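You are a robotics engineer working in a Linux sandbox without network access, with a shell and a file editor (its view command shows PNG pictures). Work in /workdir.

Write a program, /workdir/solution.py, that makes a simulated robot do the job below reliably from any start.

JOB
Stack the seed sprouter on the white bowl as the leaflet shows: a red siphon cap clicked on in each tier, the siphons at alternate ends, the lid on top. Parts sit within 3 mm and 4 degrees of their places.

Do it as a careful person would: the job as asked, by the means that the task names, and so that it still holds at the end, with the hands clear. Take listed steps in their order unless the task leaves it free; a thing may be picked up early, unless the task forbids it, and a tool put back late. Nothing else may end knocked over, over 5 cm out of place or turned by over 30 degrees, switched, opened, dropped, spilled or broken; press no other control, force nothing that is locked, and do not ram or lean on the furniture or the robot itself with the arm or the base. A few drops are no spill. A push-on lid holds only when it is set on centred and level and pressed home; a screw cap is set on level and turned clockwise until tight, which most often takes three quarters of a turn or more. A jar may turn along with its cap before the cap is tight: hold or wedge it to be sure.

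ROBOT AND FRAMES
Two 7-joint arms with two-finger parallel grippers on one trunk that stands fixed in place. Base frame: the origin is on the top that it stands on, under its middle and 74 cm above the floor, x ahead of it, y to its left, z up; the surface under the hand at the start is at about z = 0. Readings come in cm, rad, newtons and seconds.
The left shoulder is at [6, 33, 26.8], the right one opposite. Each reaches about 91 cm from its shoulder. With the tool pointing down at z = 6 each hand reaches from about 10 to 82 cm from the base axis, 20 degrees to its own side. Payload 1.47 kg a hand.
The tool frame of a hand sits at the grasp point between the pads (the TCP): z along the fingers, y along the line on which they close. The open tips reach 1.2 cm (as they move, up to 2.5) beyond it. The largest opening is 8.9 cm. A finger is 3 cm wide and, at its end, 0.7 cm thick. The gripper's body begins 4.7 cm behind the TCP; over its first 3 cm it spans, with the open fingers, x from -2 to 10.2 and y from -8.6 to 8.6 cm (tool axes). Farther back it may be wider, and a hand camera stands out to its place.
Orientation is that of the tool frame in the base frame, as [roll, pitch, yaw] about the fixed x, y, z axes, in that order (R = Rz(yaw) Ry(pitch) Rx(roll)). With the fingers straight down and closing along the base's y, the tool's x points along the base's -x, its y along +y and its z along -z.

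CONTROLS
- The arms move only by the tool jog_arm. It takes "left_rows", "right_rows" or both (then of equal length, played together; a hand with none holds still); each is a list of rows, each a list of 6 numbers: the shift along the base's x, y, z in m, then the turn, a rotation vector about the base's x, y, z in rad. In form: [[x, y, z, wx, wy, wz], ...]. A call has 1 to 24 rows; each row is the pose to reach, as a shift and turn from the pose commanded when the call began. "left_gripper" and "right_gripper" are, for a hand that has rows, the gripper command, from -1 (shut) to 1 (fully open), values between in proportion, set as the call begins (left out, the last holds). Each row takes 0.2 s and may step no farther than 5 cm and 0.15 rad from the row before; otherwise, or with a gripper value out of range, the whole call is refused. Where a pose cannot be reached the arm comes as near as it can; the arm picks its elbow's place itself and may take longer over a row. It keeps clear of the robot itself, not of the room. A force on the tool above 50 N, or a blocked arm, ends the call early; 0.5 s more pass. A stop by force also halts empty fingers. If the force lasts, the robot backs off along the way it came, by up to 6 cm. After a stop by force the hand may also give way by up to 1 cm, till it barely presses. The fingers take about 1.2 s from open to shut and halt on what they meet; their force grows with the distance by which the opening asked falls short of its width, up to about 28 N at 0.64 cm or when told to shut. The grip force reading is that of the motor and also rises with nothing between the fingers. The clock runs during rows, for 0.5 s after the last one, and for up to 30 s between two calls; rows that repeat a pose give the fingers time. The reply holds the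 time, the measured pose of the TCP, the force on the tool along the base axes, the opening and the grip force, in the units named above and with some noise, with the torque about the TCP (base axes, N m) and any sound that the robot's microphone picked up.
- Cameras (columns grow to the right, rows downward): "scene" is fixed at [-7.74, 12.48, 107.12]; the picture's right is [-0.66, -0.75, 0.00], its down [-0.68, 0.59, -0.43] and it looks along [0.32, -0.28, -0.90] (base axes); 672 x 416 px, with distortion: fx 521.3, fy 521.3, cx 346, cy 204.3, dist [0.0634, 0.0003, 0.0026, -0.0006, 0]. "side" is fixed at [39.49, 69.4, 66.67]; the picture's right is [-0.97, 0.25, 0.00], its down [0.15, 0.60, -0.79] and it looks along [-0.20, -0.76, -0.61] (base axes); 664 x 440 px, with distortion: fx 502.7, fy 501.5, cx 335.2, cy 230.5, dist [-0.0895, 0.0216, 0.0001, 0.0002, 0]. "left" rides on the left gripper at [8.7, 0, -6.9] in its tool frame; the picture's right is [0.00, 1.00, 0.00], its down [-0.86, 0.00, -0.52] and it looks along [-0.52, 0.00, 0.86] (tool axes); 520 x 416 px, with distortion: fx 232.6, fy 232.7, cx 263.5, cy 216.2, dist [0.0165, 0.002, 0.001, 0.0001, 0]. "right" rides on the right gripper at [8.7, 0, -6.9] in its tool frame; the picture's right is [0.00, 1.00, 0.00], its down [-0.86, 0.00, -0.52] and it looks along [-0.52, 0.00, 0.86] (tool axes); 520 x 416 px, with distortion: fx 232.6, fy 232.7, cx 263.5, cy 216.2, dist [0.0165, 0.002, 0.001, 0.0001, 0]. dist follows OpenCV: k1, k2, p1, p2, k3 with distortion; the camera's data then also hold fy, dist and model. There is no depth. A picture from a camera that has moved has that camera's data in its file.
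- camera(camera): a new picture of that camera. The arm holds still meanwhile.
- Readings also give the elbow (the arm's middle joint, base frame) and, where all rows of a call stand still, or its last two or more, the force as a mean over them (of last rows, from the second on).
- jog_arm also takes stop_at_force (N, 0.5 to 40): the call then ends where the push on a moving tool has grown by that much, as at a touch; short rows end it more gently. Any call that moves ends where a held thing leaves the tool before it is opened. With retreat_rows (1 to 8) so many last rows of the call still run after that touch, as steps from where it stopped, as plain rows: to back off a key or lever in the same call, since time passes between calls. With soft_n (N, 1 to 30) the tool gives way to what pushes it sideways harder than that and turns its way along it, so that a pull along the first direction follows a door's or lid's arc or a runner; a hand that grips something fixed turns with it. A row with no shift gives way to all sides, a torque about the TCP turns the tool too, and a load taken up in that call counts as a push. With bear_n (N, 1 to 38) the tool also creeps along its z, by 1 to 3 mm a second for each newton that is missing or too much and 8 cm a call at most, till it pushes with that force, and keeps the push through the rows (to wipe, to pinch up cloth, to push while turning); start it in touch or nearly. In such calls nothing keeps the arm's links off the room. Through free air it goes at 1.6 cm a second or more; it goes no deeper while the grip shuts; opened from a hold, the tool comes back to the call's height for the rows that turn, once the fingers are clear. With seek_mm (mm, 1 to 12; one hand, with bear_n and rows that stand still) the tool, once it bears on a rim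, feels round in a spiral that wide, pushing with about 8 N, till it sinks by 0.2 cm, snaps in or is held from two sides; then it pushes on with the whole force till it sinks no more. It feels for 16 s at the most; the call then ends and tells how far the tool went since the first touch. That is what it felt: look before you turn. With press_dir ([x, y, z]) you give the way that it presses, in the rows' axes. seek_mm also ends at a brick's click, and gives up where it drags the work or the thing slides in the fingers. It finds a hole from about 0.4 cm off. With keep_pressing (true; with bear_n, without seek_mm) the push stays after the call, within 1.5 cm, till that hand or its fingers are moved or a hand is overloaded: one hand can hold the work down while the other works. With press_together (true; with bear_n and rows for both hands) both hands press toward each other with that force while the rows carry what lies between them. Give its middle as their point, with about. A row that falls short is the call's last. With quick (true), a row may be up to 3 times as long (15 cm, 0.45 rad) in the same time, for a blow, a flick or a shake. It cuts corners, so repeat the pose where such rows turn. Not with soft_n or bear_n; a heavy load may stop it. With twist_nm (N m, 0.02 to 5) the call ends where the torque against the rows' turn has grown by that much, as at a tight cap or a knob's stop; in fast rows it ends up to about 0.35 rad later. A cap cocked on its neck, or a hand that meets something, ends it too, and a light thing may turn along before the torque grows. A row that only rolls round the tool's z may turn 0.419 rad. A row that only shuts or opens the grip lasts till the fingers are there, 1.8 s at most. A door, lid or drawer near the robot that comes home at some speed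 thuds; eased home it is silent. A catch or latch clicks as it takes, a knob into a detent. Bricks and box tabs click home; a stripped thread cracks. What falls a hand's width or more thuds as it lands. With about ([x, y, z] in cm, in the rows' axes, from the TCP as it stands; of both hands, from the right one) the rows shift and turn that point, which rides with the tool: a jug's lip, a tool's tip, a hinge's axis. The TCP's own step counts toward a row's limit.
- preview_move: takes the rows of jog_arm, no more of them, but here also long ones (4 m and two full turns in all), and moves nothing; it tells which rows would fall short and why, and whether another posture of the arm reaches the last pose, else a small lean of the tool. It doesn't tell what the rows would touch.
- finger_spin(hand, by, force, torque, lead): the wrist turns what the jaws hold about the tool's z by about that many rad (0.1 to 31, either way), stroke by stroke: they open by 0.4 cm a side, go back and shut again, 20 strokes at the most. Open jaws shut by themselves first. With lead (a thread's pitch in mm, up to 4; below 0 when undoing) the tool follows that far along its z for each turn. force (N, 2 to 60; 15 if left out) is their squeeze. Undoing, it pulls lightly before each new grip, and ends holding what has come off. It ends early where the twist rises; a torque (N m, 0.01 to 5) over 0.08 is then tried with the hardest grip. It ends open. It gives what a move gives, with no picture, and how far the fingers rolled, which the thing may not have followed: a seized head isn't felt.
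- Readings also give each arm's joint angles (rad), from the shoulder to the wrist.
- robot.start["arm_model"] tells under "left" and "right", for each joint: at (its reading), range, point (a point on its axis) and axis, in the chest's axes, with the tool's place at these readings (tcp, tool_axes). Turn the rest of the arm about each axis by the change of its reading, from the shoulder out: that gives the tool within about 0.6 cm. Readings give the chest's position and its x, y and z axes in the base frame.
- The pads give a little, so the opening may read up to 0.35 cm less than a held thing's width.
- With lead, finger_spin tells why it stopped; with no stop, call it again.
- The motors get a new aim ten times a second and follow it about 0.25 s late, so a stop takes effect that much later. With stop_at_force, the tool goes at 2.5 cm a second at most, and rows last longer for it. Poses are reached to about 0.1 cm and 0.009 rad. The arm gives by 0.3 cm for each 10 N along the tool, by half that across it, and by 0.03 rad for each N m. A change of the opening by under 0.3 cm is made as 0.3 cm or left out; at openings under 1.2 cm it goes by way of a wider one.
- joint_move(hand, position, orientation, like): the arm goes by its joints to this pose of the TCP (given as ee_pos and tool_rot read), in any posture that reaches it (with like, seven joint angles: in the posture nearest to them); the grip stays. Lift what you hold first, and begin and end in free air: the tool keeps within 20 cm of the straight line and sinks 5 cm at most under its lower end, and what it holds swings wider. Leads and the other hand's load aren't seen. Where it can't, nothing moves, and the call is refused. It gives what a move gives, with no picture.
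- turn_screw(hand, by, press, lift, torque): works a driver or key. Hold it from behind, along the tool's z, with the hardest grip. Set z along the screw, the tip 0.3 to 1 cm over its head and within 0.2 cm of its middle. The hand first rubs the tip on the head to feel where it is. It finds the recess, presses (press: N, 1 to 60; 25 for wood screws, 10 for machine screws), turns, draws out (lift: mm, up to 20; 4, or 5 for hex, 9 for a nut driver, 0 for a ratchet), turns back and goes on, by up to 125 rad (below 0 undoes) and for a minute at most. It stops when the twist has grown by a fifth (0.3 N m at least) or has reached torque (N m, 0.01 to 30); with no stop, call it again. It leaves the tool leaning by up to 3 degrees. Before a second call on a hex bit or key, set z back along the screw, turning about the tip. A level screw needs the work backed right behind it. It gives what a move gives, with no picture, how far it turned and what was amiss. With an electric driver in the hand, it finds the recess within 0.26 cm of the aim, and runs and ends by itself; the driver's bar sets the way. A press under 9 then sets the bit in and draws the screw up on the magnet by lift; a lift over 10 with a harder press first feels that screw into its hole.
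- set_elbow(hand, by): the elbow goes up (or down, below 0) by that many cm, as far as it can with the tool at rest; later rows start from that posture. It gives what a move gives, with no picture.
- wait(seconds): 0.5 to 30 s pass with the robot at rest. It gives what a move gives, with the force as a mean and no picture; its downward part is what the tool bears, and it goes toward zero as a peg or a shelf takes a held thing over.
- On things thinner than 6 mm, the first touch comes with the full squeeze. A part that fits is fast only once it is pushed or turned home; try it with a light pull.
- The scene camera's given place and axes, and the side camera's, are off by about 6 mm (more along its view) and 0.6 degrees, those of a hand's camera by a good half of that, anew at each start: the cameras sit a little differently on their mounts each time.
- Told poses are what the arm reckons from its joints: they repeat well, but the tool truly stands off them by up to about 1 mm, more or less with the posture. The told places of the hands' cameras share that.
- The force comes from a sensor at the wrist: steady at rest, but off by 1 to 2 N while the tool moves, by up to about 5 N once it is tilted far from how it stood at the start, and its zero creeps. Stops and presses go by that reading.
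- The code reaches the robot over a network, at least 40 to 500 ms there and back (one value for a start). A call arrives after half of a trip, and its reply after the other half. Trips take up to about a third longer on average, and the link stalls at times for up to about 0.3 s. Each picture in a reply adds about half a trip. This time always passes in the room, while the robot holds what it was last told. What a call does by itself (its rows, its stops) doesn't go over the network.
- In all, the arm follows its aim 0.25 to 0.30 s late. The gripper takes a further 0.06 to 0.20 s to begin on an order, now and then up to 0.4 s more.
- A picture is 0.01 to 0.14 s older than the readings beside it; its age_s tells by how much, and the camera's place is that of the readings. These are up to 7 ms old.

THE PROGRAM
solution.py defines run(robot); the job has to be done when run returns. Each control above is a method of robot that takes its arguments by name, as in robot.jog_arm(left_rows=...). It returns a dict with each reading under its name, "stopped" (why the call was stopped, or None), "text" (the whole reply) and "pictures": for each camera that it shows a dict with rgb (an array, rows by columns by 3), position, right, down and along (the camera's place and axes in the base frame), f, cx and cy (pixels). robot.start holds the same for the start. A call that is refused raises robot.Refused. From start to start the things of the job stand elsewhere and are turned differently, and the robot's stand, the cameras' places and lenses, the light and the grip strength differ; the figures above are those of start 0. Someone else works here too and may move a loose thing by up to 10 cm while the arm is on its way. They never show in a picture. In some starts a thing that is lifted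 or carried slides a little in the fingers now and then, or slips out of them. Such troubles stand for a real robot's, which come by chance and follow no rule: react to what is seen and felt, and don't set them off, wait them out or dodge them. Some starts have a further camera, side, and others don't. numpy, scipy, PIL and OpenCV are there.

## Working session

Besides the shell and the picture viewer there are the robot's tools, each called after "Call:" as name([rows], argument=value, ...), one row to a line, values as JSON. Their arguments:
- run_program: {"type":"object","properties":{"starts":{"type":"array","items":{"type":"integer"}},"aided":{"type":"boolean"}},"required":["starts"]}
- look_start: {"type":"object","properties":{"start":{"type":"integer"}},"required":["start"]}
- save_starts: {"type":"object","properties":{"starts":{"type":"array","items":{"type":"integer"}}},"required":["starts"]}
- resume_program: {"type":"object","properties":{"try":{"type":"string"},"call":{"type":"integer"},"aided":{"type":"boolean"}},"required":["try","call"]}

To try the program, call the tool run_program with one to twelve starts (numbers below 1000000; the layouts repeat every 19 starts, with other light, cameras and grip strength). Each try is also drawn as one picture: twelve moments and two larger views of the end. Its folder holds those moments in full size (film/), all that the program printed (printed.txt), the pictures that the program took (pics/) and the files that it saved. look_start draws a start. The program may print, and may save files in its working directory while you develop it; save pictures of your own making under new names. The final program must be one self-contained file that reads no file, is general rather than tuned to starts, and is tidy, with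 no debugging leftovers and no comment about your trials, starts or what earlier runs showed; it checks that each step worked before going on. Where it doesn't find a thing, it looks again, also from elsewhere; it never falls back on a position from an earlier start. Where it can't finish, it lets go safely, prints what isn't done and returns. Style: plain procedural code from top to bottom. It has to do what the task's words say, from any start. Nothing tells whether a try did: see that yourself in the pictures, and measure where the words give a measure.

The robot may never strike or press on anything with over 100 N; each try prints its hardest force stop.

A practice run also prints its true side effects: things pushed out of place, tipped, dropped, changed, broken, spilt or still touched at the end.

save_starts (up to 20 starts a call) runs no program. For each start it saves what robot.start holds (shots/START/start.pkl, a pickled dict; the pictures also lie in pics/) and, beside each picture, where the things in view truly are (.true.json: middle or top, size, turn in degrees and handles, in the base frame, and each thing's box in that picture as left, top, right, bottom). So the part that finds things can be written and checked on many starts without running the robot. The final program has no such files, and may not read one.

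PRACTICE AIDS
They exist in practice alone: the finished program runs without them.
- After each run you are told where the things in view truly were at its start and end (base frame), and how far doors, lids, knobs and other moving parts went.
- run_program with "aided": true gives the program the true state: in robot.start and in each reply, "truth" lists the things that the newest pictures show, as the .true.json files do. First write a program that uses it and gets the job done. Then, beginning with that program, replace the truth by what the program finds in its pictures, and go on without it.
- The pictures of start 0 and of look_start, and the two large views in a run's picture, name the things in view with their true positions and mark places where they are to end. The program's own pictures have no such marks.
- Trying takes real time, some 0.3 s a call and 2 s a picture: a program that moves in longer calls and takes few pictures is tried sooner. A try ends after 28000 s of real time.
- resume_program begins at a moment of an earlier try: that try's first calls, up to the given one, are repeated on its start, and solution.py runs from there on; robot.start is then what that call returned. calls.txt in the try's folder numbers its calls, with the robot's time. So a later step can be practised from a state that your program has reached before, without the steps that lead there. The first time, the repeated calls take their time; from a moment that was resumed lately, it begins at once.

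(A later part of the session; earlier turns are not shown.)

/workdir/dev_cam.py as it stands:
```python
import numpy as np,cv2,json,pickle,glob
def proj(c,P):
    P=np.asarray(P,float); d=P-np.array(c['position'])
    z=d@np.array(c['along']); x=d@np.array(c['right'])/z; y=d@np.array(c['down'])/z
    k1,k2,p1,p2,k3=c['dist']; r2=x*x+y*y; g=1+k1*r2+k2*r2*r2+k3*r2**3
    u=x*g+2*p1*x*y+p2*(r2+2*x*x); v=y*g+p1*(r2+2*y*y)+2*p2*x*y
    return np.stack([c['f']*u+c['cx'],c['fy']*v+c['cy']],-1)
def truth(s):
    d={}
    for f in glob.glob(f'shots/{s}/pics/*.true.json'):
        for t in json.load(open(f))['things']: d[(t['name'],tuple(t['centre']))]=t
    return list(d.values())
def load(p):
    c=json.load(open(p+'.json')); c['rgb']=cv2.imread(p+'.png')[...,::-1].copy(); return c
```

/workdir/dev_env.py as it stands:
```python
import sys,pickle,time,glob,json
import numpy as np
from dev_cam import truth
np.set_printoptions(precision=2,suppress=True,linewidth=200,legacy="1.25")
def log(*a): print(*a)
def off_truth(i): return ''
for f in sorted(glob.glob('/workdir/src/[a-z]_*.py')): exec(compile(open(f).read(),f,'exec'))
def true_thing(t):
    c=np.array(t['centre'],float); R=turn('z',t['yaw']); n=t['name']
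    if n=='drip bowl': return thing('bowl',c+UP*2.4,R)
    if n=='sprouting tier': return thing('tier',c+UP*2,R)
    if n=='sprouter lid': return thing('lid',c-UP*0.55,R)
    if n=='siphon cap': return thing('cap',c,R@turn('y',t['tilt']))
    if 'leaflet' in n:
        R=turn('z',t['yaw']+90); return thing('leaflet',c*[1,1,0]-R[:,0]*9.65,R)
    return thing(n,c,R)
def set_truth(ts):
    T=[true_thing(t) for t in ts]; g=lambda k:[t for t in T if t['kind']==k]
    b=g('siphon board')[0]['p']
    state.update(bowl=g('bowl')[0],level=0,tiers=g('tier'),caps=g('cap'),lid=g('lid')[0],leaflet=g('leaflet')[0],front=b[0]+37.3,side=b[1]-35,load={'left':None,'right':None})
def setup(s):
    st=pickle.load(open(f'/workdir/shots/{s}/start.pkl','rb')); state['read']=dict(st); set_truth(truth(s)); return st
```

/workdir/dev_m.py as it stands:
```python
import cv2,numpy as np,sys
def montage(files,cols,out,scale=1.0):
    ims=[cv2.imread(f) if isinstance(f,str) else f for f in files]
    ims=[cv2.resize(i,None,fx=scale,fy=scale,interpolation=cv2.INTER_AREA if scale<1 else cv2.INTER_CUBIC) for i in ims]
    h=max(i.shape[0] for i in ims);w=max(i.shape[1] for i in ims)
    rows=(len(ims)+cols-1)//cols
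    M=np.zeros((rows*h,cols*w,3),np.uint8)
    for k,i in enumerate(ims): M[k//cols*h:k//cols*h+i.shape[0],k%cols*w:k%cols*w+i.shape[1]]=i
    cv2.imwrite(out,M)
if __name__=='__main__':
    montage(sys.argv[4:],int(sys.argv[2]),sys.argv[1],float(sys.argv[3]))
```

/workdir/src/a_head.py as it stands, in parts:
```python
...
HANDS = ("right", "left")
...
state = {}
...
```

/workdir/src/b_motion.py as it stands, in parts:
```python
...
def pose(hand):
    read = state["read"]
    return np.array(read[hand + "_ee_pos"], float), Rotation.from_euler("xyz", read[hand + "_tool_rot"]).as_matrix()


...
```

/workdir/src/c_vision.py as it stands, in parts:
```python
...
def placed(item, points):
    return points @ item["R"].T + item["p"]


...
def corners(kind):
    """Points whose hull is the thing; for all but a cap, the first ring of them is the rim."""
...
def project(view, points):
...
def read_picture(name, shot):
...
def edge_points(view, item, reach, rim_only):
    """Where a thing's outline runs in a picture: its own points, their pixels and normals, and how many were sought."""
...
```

Call:
run_program(starts=[5], aided=true)

```text
start 5: the program ran to its end; ended at 886 s after 702 calls; force stops 0; side effects: none; picture: runs/013_start5/film.png
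truly, at the start (base frame, cm): drip bowl middle [36.8, 4.9, 2.4], turned -73.0 degrees; sprouting tier middle [33.8, 25.0, 2.9], turned 169.0 degrees; sprouting tier middle [44.7, 39.6, 2.9], turned 170.0 degrees; sprouting tier middle [39.9, -12.8, 2.9], turned 0.0 degrees; sprouter lid middle [42.4, -30.6, 2.4], turned 69.0 degrees; siphon cap middle [27.7, -13.4, 2.0], turned -90.0 degrees; siphon cap middle [30.8, -20.3, 1.8], turned 79.0 degrees; siphon cap middle [22.1, -29.7, 0.8], turned 57.0 degrees; sprouter leaflet middle [63.2, 1.0, 13.3], turned -91.0 degrees; siphon board middle [36.9, -19.4, 0.5], turned -90.0 degrees; tray board middle [39.0, 30.6, 0.5], turned -100.0 degrees
truly, at the end (base frame, cm): drip bowl middle [36.8, 5.1, 2.4], turned -73.0 degrees; sprouting tier middle [33.8, 25.0, 2.9], turned 169.0 degrees; sprouting tier middle [44.7, 39.6, 2.9], turned 170.0 degrees; sprouting tier middle [36.7, 5.0, 6.2], turned -73.0 degrees; sprouter lid middle [42.4, -30.6, 2.4], turned 69.0 degrees; siphon cap middle [38.2, 0.5, 6.1], turned -123.0 degrees; siphon cap middle [31.0, -20.2, 1.7], turned 44.0 degrees; siphon cap middle [22.1, -29.7, 0.8], turned 57.0 degrees; tray board middle [39.0, 30.6, 0.5], turned -100.0 degrees; siphon board middle [36.9, -19.4, 0.5], turned -90.0 degrees
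16 0.15 False
[640 805s] survey ('lid', array([ 42.4, -30.3,   1.8]), 0.96) ('tier', array([45.2, 39.7,  4.9]), 0.87) ('tier', array([34. , 24.9,  4.9]), 0.85) caps [array([ 30.89, -20.12,   1.5 ]), array([ 22.23, -29.62,   1.5 ])] bowl [36.84  5.06  4.66] -52.5 65.0
[644 810s]    stack [36.83  5.09  8.05] -73.0 shift [-0.01  0.03 -0.01] found 0.93 0.03 tilt 0.04 ERR [ 0.03  0.09 -0.15] yaw -0 tilt 0
[644 810s]   cap in tier [ 4.8   0.01 -1.8 ] 2.42
[644 810s] STEP fit_siphon 10 level 1
[648 815s]    stack [36.8   5.11  8.07] -73.05 shift [-0.03  0.02  0.02] found 1.0 0.03 tilt 0.26 ERR [ 0.    0.1  -0.13] yaw -0 tilt 0
[653 821s]    lowered [0.03 0.   0.64] [-0.7 -0.2  0.2] True
[654 823s]    push 22 [38.36  0.58  9.59] [-6.9 -6.3 22.3] 0.0 
[655 825s]    push 30 [38.38  0.6   9.59] [-9.5 -8.7 28.8] 0.0 
[656 827s]    push 38 [38.4   0.61  9.58] [-12.7 -12.   37.3] 0.0 
[660 831s]    lowered [-0.    0.03  0.65] [-0.8 -0.3  0.2] True
[660 831s]   pressed 0.14 0.15 False
[668 841s] survey ('lid', array([ 42.4, -30.3,   1.8]), 0.96) ('tier', array([45.2, 39.7,  4.9]), 0.86) ('tier', array([34. , 24.9,  4.9]), 0.84) caps [array([ 30.85, -20.18,   1.5 ]), array([ 22.26, -29.61,   1.5 ])] bowl [36.8   5.11  4.67] -52.5 65.0
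[672 846s]    stack [36.86  5.13  8.06] -72.88 shift [ 0.06  0.02 -0.01] found 0.93 0.03 tilt 0.04 ERR [ 0.06  0.12 -0.14] yaw 0 tilt 0
[672 846s]   cap in tier [ 4.82  0.02 -1.8 ] 2.4
[672 846s] STEP fit_siphon 11 level 1
[676 851s]    stack [36.84  5.16  8.07] -72.87 shift [-0.03  0.03  0.02] found 1.0 0.02 tilt 0.36 ERR [ 0.04  0.15 -0.13] yaw 0 tilt 0
[681 858s]    lowered [-0.03 -0.    0.64] [-1.  -0.1  0.4] True
[682 859s]    push 22 [38.36  0.61  9.61] [-5.9 -6.8 20.8] 0.0 
[683 861s]    push 30 [38.38  0.63  9.61] [ -9.1 -10.   29.2] 0.0 
[684 863s]    push 38 [38.4   0.65  9.6 ] [-12.1 -13.4  37.6] 0.0 
[688 868s]    lowered [-0.06 -0.03  0.65] [-0.7 -0.2  0.1] True
[688 868s]   pressed 0.14 0.15 False
[696 877s] survey ('lid', array([ 42.4, -30.3,   1.8]), 0.96) ('tier', array([45.2, 39.7,  4.9]), 0.85) ('tier', array([34. , 24.9,  4.9]), 0.84) caps [array([ 30.89, -20.12,   1.5 ]), array([ 22.25, -29.64,   1.5 ])] bowl [36.84  5.16  4.67] -52.5 65.0
[700 882s]    stack [36.83  5.14  8.05] -72.73 shift [-0.01 -0.02 -0.02] found 0.93 0.03 tilt 0.06 ERR [ 0.13  0.14 -0.15] yaw 0 tilt 0
[700 882s]   cap in tier [ 4.82  0.01 -1.8 ] 2.4
Not done: the cap of tier 1, tier 2, the cap of tier 2, tier 3, the cap of tier 3, the lid.
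cpu 19.2
```

```bash
cd /workdir && head -90 runs/013_start5/printed.txt | cut -c1-230
```

```text
[0 0s] STEP get_ready 0 level 0
[7 11s] leaflet 0.95 [53.5  1.   0. ] 0.0
[7 11s] survey ('lid', array([ 42.8, -30.3,   1.8]), 0.97) ('tier', array([44.8, 39.3,  4.9]), 0.88) ('tier', array([ 40.4, -12.3,   4.9]), 0.88) ('tier', array([33.6, 24.5,  4.9]), 0.86) caps [array([ 31.2 , -20.31,   1.5 ]), arr
[11 18s]    bowl [36.64  5.09  4.44] 107.53 0.89 1.0 0.04
[14 21s]    bowl [36.77  5.11  4.36] 107.31 0.89 1.0 0.1
[17 25s]    bowl [37.07  5.05  4.56] 107.75 0.88 1.0 0.17
[20 29s]    bowl [37.09  5.13  4.36] 107.28 0.84 1.0 0.19
[23 32s]    bowl [36.81  4.85  4.37] 107.33 0.92 1.0 0.1
[26 37s]    bowl [36.69  4.75  4.41] 107.57 0.9 0.99 0.04
[26 37s]    mount right [-0.2  -0.06 -0.35] [-0.68  0.18  0.21] bias 0.0 [0.12 0.12 0.07 0.09 0.13 0.13] [36.79  4.97  4.78]
[26 37s]    dot side 1 facing 0.5 0.58
[26 37s]    dot side -1 facing 0.5 0.01
[32 48s]    bowl [37.    4.7   4.86] 107.53 0.84 0.99 0.04
[35 52s]    bowl [36.84  4.56  4.89] 107.7 0.86 1.0 0.1
[38 55s]    bowl [36.54  4.63  4.83] 107.54 0.83 1.0 0.14
[41 59s]    bowl [36.65  4.74  4.96] 107.44 0.8 1.0 0.12
[44 62s]    bowl [36.74  5.01  4.89] 107.44 0.85 1.0 0.11
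[47 65s]    bowl [36.83  5.    4.85] 107.39 0.89 0.99 0.04
[47 65s]    mount left [-0.14  0.02 -0.02] [ 0.28 -0.21  0.03] bias 0.35 [0.13 0.14 0.07 0.14 0.14 0.13] [36.8   4.78  4.8 ]
[47 65s]    dot side -1 facing 0.49 0.0
[47 65s]    dot side 1 facing 0.49 0.8
[47 65s] dot -4.0
[47 65s] STEP stack_tier 0 level 0
[52 74s]    tier [ 39.98 -12.7    4.72] -0.05 tilt 0.19 shift [-0.42 -0.4  -0.18] found 1.0 0.03 ERR [ 0.07  0.1  -0.18] yaw -0 tilt 0
[52 74s]    ribs 3.34 round 1.56 1.0 1.0
[52 74s]   grip ('right', 0.38853206417910424, array([-0.  , -4.86,  0.45]), array([ 0.43, -0.13,  0.  ,  2.55,  0.  ,  0.72,  0.43]))
[56 79s]    tier [ 40.01 -12.69   4.73] 0.03 tilt 0.45 shift [0.04 0.01 0.01] found 0.91 0.04 ERR [ 0.1   0.11 -0.17] yaw 0 tilt 0
[61 88s]    lowered [ 0.09  0.02 -0.  ] [-0.1 -0.1 -0.1] False
[62 90s]    shut 0.29 [-0.2 -0.1 -0.2] [-0.09 -4.84  0.46]
[67 96s]    in hand [-0.91 -4.92  0.39] shift [-0.82 -0.08 -0.07] turn [-0.05 -0.05 -0.08] found 0.72 0.17 ERR [-0.15  0.7  -0.12] yaw -0 tilt 0
[67 96s]    stack [36.82  4.93  4.75] -72.76 shift [ 0.02  0.15 -0.05] found 0.98 0.03 tilt 0.79 ERR [ 0.01  0.06 -0.05] yaw 0 tilt 0
[73 102s]    in hand [-0.87 -4.92  0.35] shift [ 0.04 -0.   -0.04] turn [-0.49  0.19  0.15] found 0.74 0.09 ERR [-0.19  0.67 -0.11] yaw 0 tilt 0
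[78 108s]    lowered [-0.01 -0.03  0.99] [-0.6  0.   0.7] True
[78 108s]   nest 0.59 [-0.07, -0.07, -0.01]
[82 111s]    in hand [-0.86 -4.93  0.34] shift [ 0.01 -0.01 -0.  ] turn [-0.05 -0.06 -0.02] found 0.75 0.09 ERR [-0.09  0.67 -0.07] yaw 0 tilt 1
[82 111s]    stack [36.85  4.9   4.75] -72.72 shift [ 0.04 -0.03  0.  ] found 0.99 0.03 tilt 0.62 ERR [ 0.05  0.03 -0.05] yaw 0 tilt 0
[88 117s]    in hand [-0.86 -4.93  0.3 ] shift [-0.    0.   -0.04] turn [-0.08  0.09 -0.05] found 0.73 0.09 ERR [-0.14  0.69 -0.03] yaw 0 tilt 1
[93 123s]    lowered [0.07 0.07 1.05] [-0.4  0.   0.8] True
[93 123s]   nest 0.65 [-0.11, -0.07, -0.01]
[97 126s]    in hand [-0.86 -4.9   0.32] shift [-0.    0.03  0.02] turn [-0.08 -0.31 -0.27] found 0.74 0.1 ERR [-0.23  0.69 -0.05] yaw -0 tilt 1
[97 126s]    stack [36.82  4.9   4.76] -72.73 shift [-0.04  0.    0.01] found 0.98 0.03 tilt 0.68 ERR [ 0.01  0.03 -0.04] yaw 0 tilt 0
[101 130s]    in hand [-0.85 -4.9   0.28] shift [ 0.01 -0.   -0.04] turn [-0.05  0.08  0.02] found 0.71 0.1 ERR [-0.13  0.66 -0.02] yaw 0 tilt 1
[106 136s]    lowered [0.02 0.08 1.  ] [-0.5  0.   0.7] True
[106 136s]   nest 0.6 [-0.11, -0.05, -0.01]
[110 139s]    in hand [-0.86 -4.91  0.3 ] shift [-0.01 -0.    0.02] turn [-0.04 -0.06 -0.04] found 0.72 0.1 ERR [-0.11  0.7   0.01] yaw 0 tilt 1
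[110 139s]    stack [36.84  4.89  4.74] -72.75 shift [ 0.02 -0.01 -0.02] found 0.98 0.03 tilt 0.73 ERR [ 0.03  0.02 -0.06] yaw 0 tilt 0
[115 145s]    in hand [-0.88 -4.89  0.28] shift [-0.02  0.02 -0.02] turn [-0.05  0.02  0.01] found 0.73 0.1 ERR [-0.18  0.68 -0.02] yaw 0 tilt 1
[120 150s]    lowered [-0.    0.03  1.04] [-0.7  0.   0.6] True
[120 150s]   nest 0.64 [-0.11, -0.08, -0.01]
[124 153s]    in hand [-0.86 -4.89  0.26] shift [ 0.02  0.   -0.01] turn [-0.01 -0.09 -0.11] found 0.75 0.09 ERR [-0.14  0.68 -0.02] yaw 0 tilt 1
[124 153s]    stack [36.83  4.9   4.75] -72.73 shift [-0.  0.  0.] found 0.98 0.03 tilt 0.77 ERR [ 0.02  0.03 -0.05] yaw 0 tilt 0
[130 159s]    in hand [-0.88 -4.9   0.27] shift [-0.02 -0.01  0.  ] turn [-0.02  0.04 -0.1 ] found 0.74 0.1 ERR [-0.17  0.63 -0.04] yaw 0 tilt 1
[133 163s]    lowered [ 0.01 -0.02  1.  ] [-0.8 -0.1  0.5] True
[133 163s]   nest 0.6 [-0.06, -0.09, -0.01]
[137 166s]    in hand [-0.89 -4.88  0.25] shift [-0.02  0.02 -0.02] turn [-0.09 -0.12 -0.02] found 0.73 0.1 ERR [-0.18  0.67  0.07] yaw 0 tilt 1
[137 166s]    stack [36.82  4.92  4.75] -72.71 shift [-0.02  0.02  0.01] found 0.98 0.04 tilt 0.68 ERR [ 0.01  0.04 -0.05] yaw 0 tilt 0
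[143 172s]    in hand [-0.85 -4.92  0.24] shift [ 0.05 -0.05 -0.01] turn [-0.17  0.28  0.16] found 0.74 0.09 ERR [-0.15  0.62  0.06] yaw -0 tilt 1
[147 178s]    lowered [0.03 0.1  1.05] [-0.5  0.4  0.5] True
[147 178s]   nest 0.65 [-0.07, -0.06, 0.0]
[160 199s] survey ('lid', array([ 42.4, -30.3,   1.8]), 0.96) ('tier', array([45.2, 39.7,  4.9]), 0.86) ('tier', array([ 40.8, -12.3,   4.9]), 0.86) ('tier', array([34. , 24.9,  4.9]), 0.84) caps [array([ 30.9 , -20.12,   1.5 ]), 
[164 204s]   on stack tier [0. 0. 0.] yaw 0.0 tilt 0.0 found 0.0 1.5 ERR [-3.88 17.62  3.25] yaw -73 tilt 0
[164 204s] STEP stack_tier 1 level 0
[169 211s]    tier [ 40.76 -12.65   4.74] -0.42 tilt 0.17 shift [-0.04 -0.35 -0.16] found 1.0 0.03 ERR [ 0.05  0.05 -0.16] yaw -0 tilt 0
[169 211s]    ribs 3.09 round 1.42 1.0 1.0
[169 211s]   grip ('right', 0.3882445376361942, array([ 0.  , -4.86,  0.45]), array([ 0.42, -0.11,  0.  ,  2.53,  0.  ,  0.72,  0.43]))
[173 216s]    tier [ 40.43 -12.66   4.62] -0.49 tilt 1.74 shift [-0.33 -0.01 -0.12] found 0.85 0.04 ERR [-0.27  0.1  -0.28] yaw -0 tilt 0
[178 225s]    lowered [-0.02 -0.04  0.  ] [-0.3  0.   0.1] False
[179 226s]    shut 0.29 [-0.4 -0.1  0.1] [ 0.03 -4.9   0.45]
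[184 233s]    in hand [-0.17 -4.92  0.3 ] shift [-0.2  -0.03 -0.14] turn [ 1.78 -0.07 -0.01] found 0.75 0.09 ERR [ 0.    0.45 -0.3 ] yaw 0 tilt 0
[184 233s]    stack [36.85  4.9   4.75] -72.74 shift [ 0.03 -0.02 -0.01] found 0.99 0.03 tilt 0.74 ERR [ 0.04  0.03 -0.05] yaw 0 tilt 0
[190 239s]    in hand [-0.16 -4.92  0.29] shift [ 0.02  0.01 -0.01] turn [0.   0.04 0.01] found 0.75 0.09 ERR [ 0.    0.46 -0.23] yaw 0 tilt 2
[195 245s]    lowered [-0.03  0.07  0.69] [-1.9  1.5  0.4] True
[195 245s]   nest 0.29 [0.01, -0.12, 0.11]
[199 248s]    in hand [-0.19 -4.93  0.28] shift [-0.03 -0.02 -0.01] turn [ 0.14 -0.11  0.03] found 0.74 0.1 ERR [ 0.04  0.51 -0.23] yaw -1 tilt 2
[199 248s]    stack [36.84  4.92  4.76] -72.75 shift [-0.    0.02  0.02] found 0.99 0.04 tilt 0.74 ERR [ 0.03  0.05 -0.04] yaw 0 tilt 0
[205 254s]    in hand [-0.16 -4.93  0.31] shift [0.02 0.   0.03] turn [ 0.08  0.11 -0.01] found 0.74 0.09 ERR [ 0.03  0.49 -0.25] yaw -1 tilt 2
[210 260s]    lowered [ 0.04 -0.02  0.64] [-0.5  0.1  0.3] True
[210 260s]   nest 0.24 [-0.06, -0.17, 0.01]
[215 266s]   on stack tier [ 0.37 -0.05  0.26] yaw -0.11 tilt 2.37 found 0.98 0.06 ERR [ 0.04  0.08 -0.07] yaw 0 tilt 3
[222 275s] survey ('lid', array([ 42.4, -30.3,   1.8]), 0.96) ('tier', array([45.2, 39.7,  4.9]), 0.86) ('tier', array([34. , 24.9,  4.9]), 0.85) ('tier', array([ 42. , -30.3,   4.9]), 0.62) caps [array([ 30.92, -20.16,   1.5 ]), 
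[226 280s]   on stack tier [ 0.53 -0.08  0.4 ] yaw 0.02 tilt 2.62 found 0.83 0.05 ERR [ 0.05 -0.1   0.06] yaw 0 tilt 3
[226 280s] STEP stack_tier 2 level 0
[228 281s]    tier [36.92  4.39  8.56] -72.75 tilt 2.64 shift [-0.  0. -0.] found 0.99 0.03 ERR [ 0.05 -0.1   0.06] yaw 0 tilt 3
[228 281s]    ribs 2.69 round 2.2 1.0 1.0
[228 281s]   grip ('left', 0.7142186296480941, array([ 0.  , -4.86,  0.45]), array([ 0.84, -0.09,  0.  ,  2.5 ,  0.03,  0.7 , -0.45]))
[232 286s]    tier [36.92  4.37  8.54] -72.71 tilt 2.57 shift [ 0.   -0.01 -0.02] found 0.68 0.03 ERR [ 0.04 -0.12  0.04] yaw 0 tilt 3
[234 291s]    lowered [ 0.04 -0.03  0.01] [-0.3 -0.2 -0.2] False
[235 293s]    shut 0.29 [ 0.1 -0.2 -0.1] [-0.01 -4.82  0.47]
[240 297s]    in hand [-0.63 -4.86  0.64] shift [-0.62 -0.03  0.17] turn [ 1.95  0.45 -0.02] found 0.73 0.17 ERR [-0.03  0.5  -0.11] yaw 0 tilt 0
[240 297s]    stack [36.84  4.73  4.91] -72.56 shift [-0.01 -0.19  0.14] found 0.99 0.03 tilt 0.06 ERR [ 0.04 -0.17  0.11] yaw 0 tilt 0
```

View /workdir/runs/013_start5/film.png

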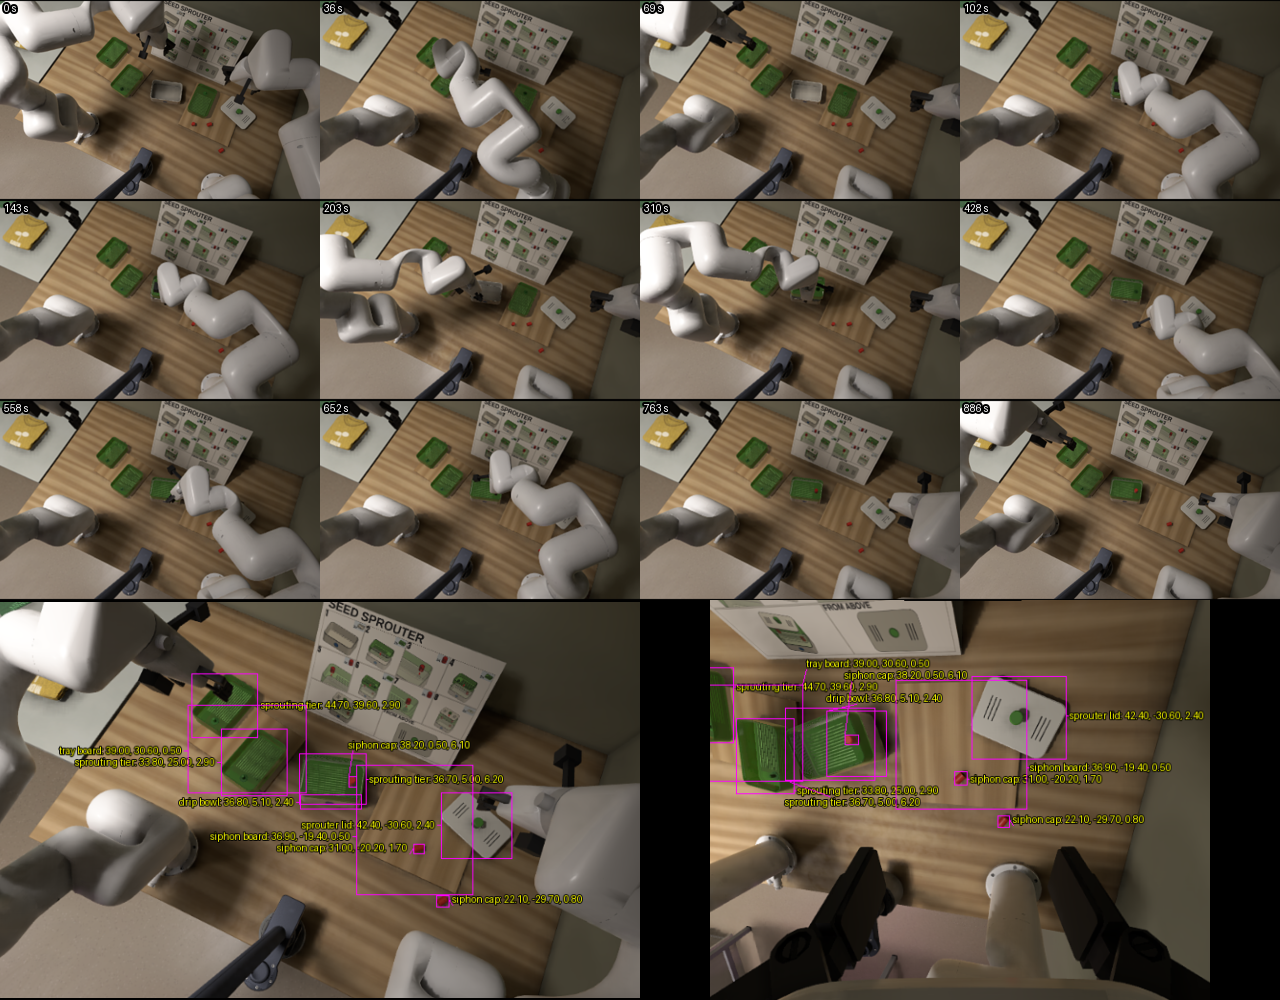

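```bash
cd /workdir && sed -n 90,175p runs/013_start5/printed.txt | cut -c1-200; ls runs/013_start5 runs/013_start5/pics | head -20
```

```text
[240 297s]    stack [36.84  4.73  4.91] -72.56 shift [-0.01 -0.19  0.14] found 0.99 0.03 tilt 0.06 ERR [ 0.04 -0.17  0.11] yaw 0 tilt 0
[246 304s]    in hand [-0.62 -4.86  0.66] shift [0.02 0.   0.02] turn [0.05 0.04 0.02] found 0.72 0.09 ERR [-0.06  0.52 -0.11] yaw -1 tilt 2
[251 309s]    lowered [ 0.01 -0.04  0.7 ] [-0.4  0.   0.2] True
[251 309s]   nest 0.3 [0.0, -0.09, 0.02]
[255 313s]    in hand [-0.65 -4.87  0.63] shift [-0.03 -0.01 -0.04] turn [ 0.08 -0.01 -0.04] found 0.73 0.09 ERR [-0.09  0.47 -0.13] yaw -1 tilt 2
[255 313s]    stack [36.84  4.75  4.92] -72.59 shift [0.   0.03 0.01] found 0.99 0.03 tilt 0.14 ERR [ 0.04 -0.14  0.12] yaw 0 tilt 0
[259 317s]    in hand [-0.62 -4.86  0.67] shift [0.02 0.   0.04] turn [-0.    0.13  0.04] found 0.73 0.09 ERR [-0.06  0.43 -0.14] yaw -1 tilt 2
[262 322s]    lowered [ 0.03 -0.05  0.65] [-0.7  0.   0.4] True
[262 322s]   nest 0.25 [-0.02, -0.12, 0.01]
[267 327s]   on stack tier [ 0.56 -0.02  0.24] yaw -0.02 tilt 2.57 found 0.99 0.05 ERR [ 0.01 -0.08  0.05] yaw 0 tilt 3
[274 335s] survey ('lid', array([ 42.4, -30.3,   1.8]), 0.96) ('tier', array([45.2, 39.7,  4.9]), 0.87) ('tier', array([34. , 24.5,  4.9]), 0.85) ('tier', array([ 42. , -30.3,   4.9]), 0.61) caps [arr
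[278 340s]   on stack tier [0.36 0.03 0.05] yaw -0.11 tilt 3.06 found 0.92 0.04 ERR [ 0.01  0.11 -0.13] yaw 0 tilt 3
[278 340s] STEP stack_tier 3 level 0
[284 348s]    tier [36.93  4.24  8.57] -72.72 tilt 3.05 shift [-0.05 -0.17  0.2 ] found 0.99 0.03 ERR [-0.04 -0.06  0.07] yaw 0 tilt 3
[284 348s]    ribs 3.48 round 1.1 1.0 1.0
[284 348s]   grip ('left', 1.1322877220023786, array([-0.  , -4.86,  0.45]), array([0.63, 0.06, 0.01, 2.32, 0.05, 0.72, 2.48]))
[288 353s]    tier [37.06  3.89  8.4 ] -72.63 tilt 3.1 shift [ 0.13 -0.36 -0.16] found 0.81 0.03 ERR [ 0.04 -0.42 -0.09] yaw 0 tilt 3
[293 360s]    lowered [ 0.01 -0.04  0.03] [-0.3 -0.2  0. ] False
[294 362s]    shut 0.29 [-0.3 -0.3  0. ] [ 0.03 -4.86  0.5 ]
[299 366s]    in hand [-0.28 -4.9  -0.88] shift [-0.32 -0.05 -1.38] turn [-1.23 20.04 -0.51] found 0.66 0.09 ERR [ 0.1  -0.11  1.25] yaw 1 tilt 0
[299 366s]    stack [36.78  4.8   4.89] -72.62 shift [-0.06  0.05 -0.03] found 1.0 0.03 tilt 0.03 ERR [-0.02 -0.1   0.09] yaw 0 tilt 0
[302 369s]    in hand [-0.25 -4.93 -0.78] shift [ 0.03 -0.02  0.09] turn [-0.36 -0.47  0.17] found 0.67 0.11 ERR [-0.06  0.32  1.08] yaw 0 tilt 20
[302 369s]    stack [36.78  4.85  4.85] -72.45 shift [-0.01  0.04 -0.04] found 1.0 0.08 tilt 0.01 ERR [-0.02 -0.05  0.05] yaw 1 tilt 0
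[308 376s]    in hand [-0.17 -4.91  0.11] shift [0.09 0.02 0.89] turn [ 1.66 -4.67 -0.05] found 0.83 0.13 ERR [ 0.01 -0.16 -0.  ] yaw 0 tilt 5
[314 381s]    in hand [-0.17 -4.88  0.05] shift [ 0.    0.02 -0.06] turn [0.01 0.02 0.13] found 0.9 0.08 ERR [ 0.09 -0.08  0.08] yaw 1 tilt 0
[318 387s]    lowered [ 0.01 -0.01  0.43] [-0.7  0.1  0. ] True
[318 387s]   nest 0.03 [-0.05, -0.1, 0.0]
[323 392s]   on stack tier [-0.02 -0.06 -0.01] yaw -0.29 tilt 0.35 found 0.99 0.04 ERR [ 0.03 -0.07  0.04] yaw 0 tilt 0
solution.py:871: RuntimeWarning: Mean of empty slice
  marks.append((ribs + 1e-3, np.nanmean(steps) + 1e-3, seen.mean()))
[323 392s]    ribs 4.44 round nan 0.37 1.0
[330 402s] survey ('lid', array([ 42.4, -30.3,   1.8]), 0.96) ('tier', array([45.2, 39.7,  4.9]), 0.86) ('tier', array([34. , 24.9,  4.9]), 0.85) ('tier', array([ 42. , -30.3,   4.9]), 0.62) caps [arr
[334 407s]   on stack tier [-0.17  0.06 -0.19] yaw -0.33 tilt 0.49 found 0.95 0.04 ERR [ 0.08  0.11 -0.14] yaw 0 tilt 0
[334 407s]    ribs 3.04 round 1.34 1.0 1.0
[334 407s] STEP fit_siphon 0 level 1
[340 414s]    cap fits [(5, 0.97, 0.28, -0.3), (90, 0.54, 0.62, -1.25)]
[340 414s]    cap [ 27.77 -13.33   1.81] [0. 0. 1.] found 0.97 0.05 ERR [ 0.07  0.07 -0.19] yaw 0 tilt 0
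[340 414s]    end 1 facing 1.0 ratio 1.14
[340 414s]    end 1 facing 0.79 ratio 1.11
[340 414s]   cap plan ('right', 0.59, None, None, array([0. , 0. , 2.3]), array([ 0.,  0., -1.]), array([ 0.73, -0.38, -0.  ,  2.83, -0.  ,  0.69, -1.62]))
[344 418s]    cap from hover [ 0.02 -0.01 -0.  ] found 1.0 ERR [ 0.09  0.06 -0.19] yaw 0 tilt 0
[346 424s]    lowered [-0.01  0.03  0.06] [-0.7  0.1 -0.1] False
[348 427s]    shut 1.67 [-0.7  0.1 -0.1] [-0.04 -0.02  2.37]
[353 432s]    in hand [-0.02  0.1   2.39] shift [0.02 0.1  0.02] turn [-0.    0.09 -0.  ] found 0.8 0.1 ERR [ 0.11  0.01 -0.22] yaw 0 tilt 0
[353 432s]    stack [36.81  5.03  8.08] -72.74 shift [0.02 0.01 0.02] found 1.0 0.03 tilt 0.13 ERR [ 0.11  0.13 -0.12] yaw 0 tilt 0
[359 438s]    in hand [-0.01  0.09  2.41] shift [ 0.01 -0.    0.02] turn [ 0.    0.01 -0.  ] found 0.75 0.11 ERR [ 0.1  -0.01 -0.26] yaw 0 tilt 0
[365 447s]    lowered [-0.01  0.    0.19] [-0.9  0.  -0.1] True
[365 447s]   cap touch [-0.01  0.   -0.01] [-0.9  0.  -0.1]
[366 448s]    push 14 [38.18  0.41  8.37] [-4.6 -4.4 13.8] 1.67 
[373 456s]    stack [36.79  5.08  8.08] -72.79 shift [-0.02  0.05  0.01] found 1.0 0.03 tilt 0.17 ERR [ 0.09  0.08 -0.12] yaw 0 tilt 0
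[376 461s]    lowered [0.01 0.03 0.75] [-1.1  0.3  0.2] True
[377 463s]    push 22 [38.35  0.56  9.68] [-7.6 -5.8 22.2] 0.0 
[378 465s]    push 30 [38.35  0.57  9.66] [-9.6 -8.  28.8] 0.0 
[379 466s]    push 38 [38.35  0.6   9.65] [-12.6 -11.1  37.1] 0.0 
[380 466s]    HEARD ['heard: snap'] snap
[383 471s]    lowered [ 0.06 -0.    0.62] [-0.9 -0.1  0. ] True
[383 471s]   pressed 0.25 0.12 False
[391 480s] survey ('lid', array([ 42.4, -30.3,   1.8]), 0.96) ('tier', array([45.2, 39.7,  4.9]), 0.86) ('tier', array([34. , 24.9,  4.9]), 0.84) caps [array([ 30.92, -20.18,   1.5 ]), array([ 22.28, 
[395 486s]    stack [36.8   5.03  8.06] -72.98 shift [ 0.02 -0.06 -0.02] found 0.93 0.03 tilt 0.05 ERR [ 0.1   0.12 -0.14] yaw 0 tilt 0
[395 486s]   cap in tier [ 4.81  0.01 -1.8 ] 2.41
[395 486s] STEP fit_siphon 1 level 1
[399 491s]    stack [36.76  5.04  8.08] -72.99 shift [-0.04  0.02  0.02] found 1.0 0.03 tilt 0.24 ERR [ 0.07  0.13 -0.12] yaw 0 tilt 0
[404 497s]    lowered [-0.01  0.02  0.64] [-0.9  0.1 -0.1] True
[405 499s]    push 22 [38.27  0.52  9.61] [-7.3 -5.7 22.2] 0.0 
[406 501s]    push 30 [38.28  0.53  9.61] [-9.8 -8.2 28.8] 0.0 
[407 503s]    push 38 [38.29  0.55  9.6 ] [-13.1 -11.4  37.1] 0.0 
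[411 507s]    lowered [-0.02 -0.01  0.65] [-0.7  0.3  0.1] True
[411 507s]   pressed 0.14 0.15 False
[419 517s] survey ('lid', array([ 42.4, -30.3,   1.8]), 0.96) ('tier', array([45.2, 39.7,  4.9]), 0.85) ('tier', array([34. , 24.9,  4.9]), 0.84) caps [array([ 30.88, -20.16,   1.5 ]), array([ 22.24, 
[423 522s]    stack [36.77  4.97  8.04] -72.84 shift [ 0.01 -0.07 -0.04] found 0.92 0.03 tilt 0.05 ERR [ 0.07  0.07 -0.16] yaw 0 tilt 0
[423 522s]   cap in tier [ 4.8   0.01 -1.8 ] 2.46
[423 522s] STEP fit_siphon 2 level 1
[427 527s]    stack [36.75  5.    8.06] -72.83 shift [-0.02  0.03  0.02] found 1.0 0.02 tilt 0.36 ERR [ 0.05  0.09 -0.14] yaw 0 tilt 0
[432 534s]    lowered [-0.01  0.04  0.66] [-0.8 -0.3 -0.2] True
[433 535s]    push 22 [38.27  0.49  9.61] [-8.2 -6.5 21.4] 0.0 
[434 537s]    push 30 [38.28  0.51  9.6 ] [-11.4  -9.5  29.5] 0.0 
[435 539s]    push 38 [38.29  0.54  9.6 ] [-14.6 -12.8  37.8] 0.0 
[439 544s]    lowered [-0.03 -0.01  0.66] [-1.1 -0.2  0.1] True
[439 544s]   pressed 0.16 0.16 False
[447 553s] survey ('lid', array([ 42.4, -30.3,   1.8]), 0.96) ('tier', array([45.2, 39.7,  4.9]), 0.87) ('tier', array([34. , 24.9,  4.9]), 0.85) caps [array([ 30.86, -20.1 ,   1.5 ]), array([ 22.23, 
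[451 558s]    stack [36.81  4.97  8.06] -72.91 shift [ 0.06 -0.03 -0.  ] found 0.93 0.03 tilt 0.04 ERR [ 0.11  0.07 -0.14] yaw 0 tilt 0
[451 558s]   cap in tier [ 4.81  0.01 -1.8 ] 2.44
[451 558s] STEP fit_siphon 3 level 1
[455 563s]    stack [36.78  4.99  8.07] -72.94 shift [-0.02  0.02  0.01] found 1.0 0.03 tilt 0.29 ERR [ 0.09  0.08 -0.13] yaw 0 tilt 0
[460 570s]    lowered [-0.02  0.06  0.67] [-1.2 -0.1  0.2] True
[461 572s]    push 22 [38.26  0.46  9.6 ] [-8.3 -6.4 21.3] 0.0 
runs/013_start5:
calls.txt
film
film.png
pics
printed.txt
solution.py
tape.pkl

runs/013_start5/pics:
000_left.json
000_left.png
000_right.json
000_right.png
000_scene.json
000_scene.png
000_side.json
000_side.png
006_right.json
006_right.png
```

```bash
cd /workdir && cat > dev_tape.py <<'E'
from dev_env import *
import re,os
def load_run(d):
    d=glob.glob(f'/workdir/runs/{d}*')[0]
    tape=pickle.load(open(d+'/tape.pkl','rb'))
    pngs=[f for f in sorted(glob.glob(d+'/pics/*.png'),key=lambda f:int(os.path.basename(f).split('_')[0])) if not os.path.basename(f).startswith('000_')]
    k=0; shots={}; read={}
    for n,(name,kw,r) in enumerate(tape):
        if isinstance(r,str): continue
        if name!='camera': read={**read,**r}
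        else:
            shots[n]=dict(file=pngs[k],cam=kw['camera'],shot=r['pictures'][kw['camera']],read=read,truth=r.get('truth')); k+=1
    mounts={'left':np.zeros(6),'right':np.zeros(6)}
    for l in open(d+'/printed.txt'):
        m=re.search(r'mount (\w+) \[(.*?)\] \[(.*?)\]',l)
        if m: mounts[m[1]]=np.r_[[float(x) for x in m[2].split()],np.radians([float(x) for x in m[3].split()])]
    run=dict(dir=d,tape=tape,shots=shots,mounts=mounts,wood={})
    for h in HANDS:
        get_view(run,min(n for n in shots if shots[n]['cam']==h))
    return run
def get_view(run,n):
    s=run['shots'][n]; state.update(read=dict(s['read']),mount=run['mounts'],wood=run['wood'])
    rgb=cv2.imread(s['file'])[...,::-1]
    assert int(rgb.astype(np.int64).sum())==s['shot']['rgb'],(n,s['file'])
    v=read_picture(s['cam'],{**s['shot'],'rgb':rgb}); v['rgb']=rgb; v['truth']=[true_thing(t) for t in s['truth'] or []]
    return v
def draw(v,items=(),edges=None,S=2,gain=1.0,mask=True):
    im=cv2.resize(np.clip(v['rgb'][...,::-1]*gain,0,255).astype(np.uint8),None,fx=S,fy=S,interpolation=cv2.INTER_CUBIC)
    P=lambda px:np.round(((px+0.5)*S-0.5)*16).astype(np.int32)
    if mask:
        cs,_=cv2.findContours(cv2.resize(v['free'],None,fx=S,fy=S,interpolation=cv2.INTER_NEAREST).astype(np.uint8),cv2.RETR_LIST,cv2.CHAIN_APPROX_SIMPLE); cv2.drawContours(im,cs,-1,(255,128,0),1)
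    for it,col in zip(items,[(0,255,255),(255,0,255),(255,255,0),(0,0,255)]*3):
        c=corners(it['kind']); n=32 if it['kind']=='cap' else 28
        for ring in c.reshape(-1,n,3):
            ring=np.vstack([np.linspace(a,b,6) for a,b in zip(ring,np.roll(ring,-1,0))])
            for q in P(project(v,placed(it,ring)))[::2]: cv2.circle(im,tuple(int(x) for x in q),8,col,-1,cv2.LINE_AA,4)
    if edges is not None:
        for q in P(edges[1]): cv2.circle(im,tuple(int(x) for x in q),24,(0,0,255),-1,cv2.LINE_AA,4)
    return im
def near(v,kind,p):
    return min([t for t in v['truth'] if t['kind']==kind],key=lambda t:np.linalg.norm(t['p']-p))
E
cat > dev_x.py <<'E'
from dev_tape import *
from dev_m import montage
run=load_run('013'); ims=[]
for n in (67,73,173,288):
    v=get_view(run,n); h=v['name']; t=near(v,'tier',pose(h)[0])
    e=edge_points(v,t,6,False)
    ims.append(draw(v,[t],e,gain=1.6))
montage(ims,2,'v/x.png')
E
python dev_x.py
```

```text
(no output)
```

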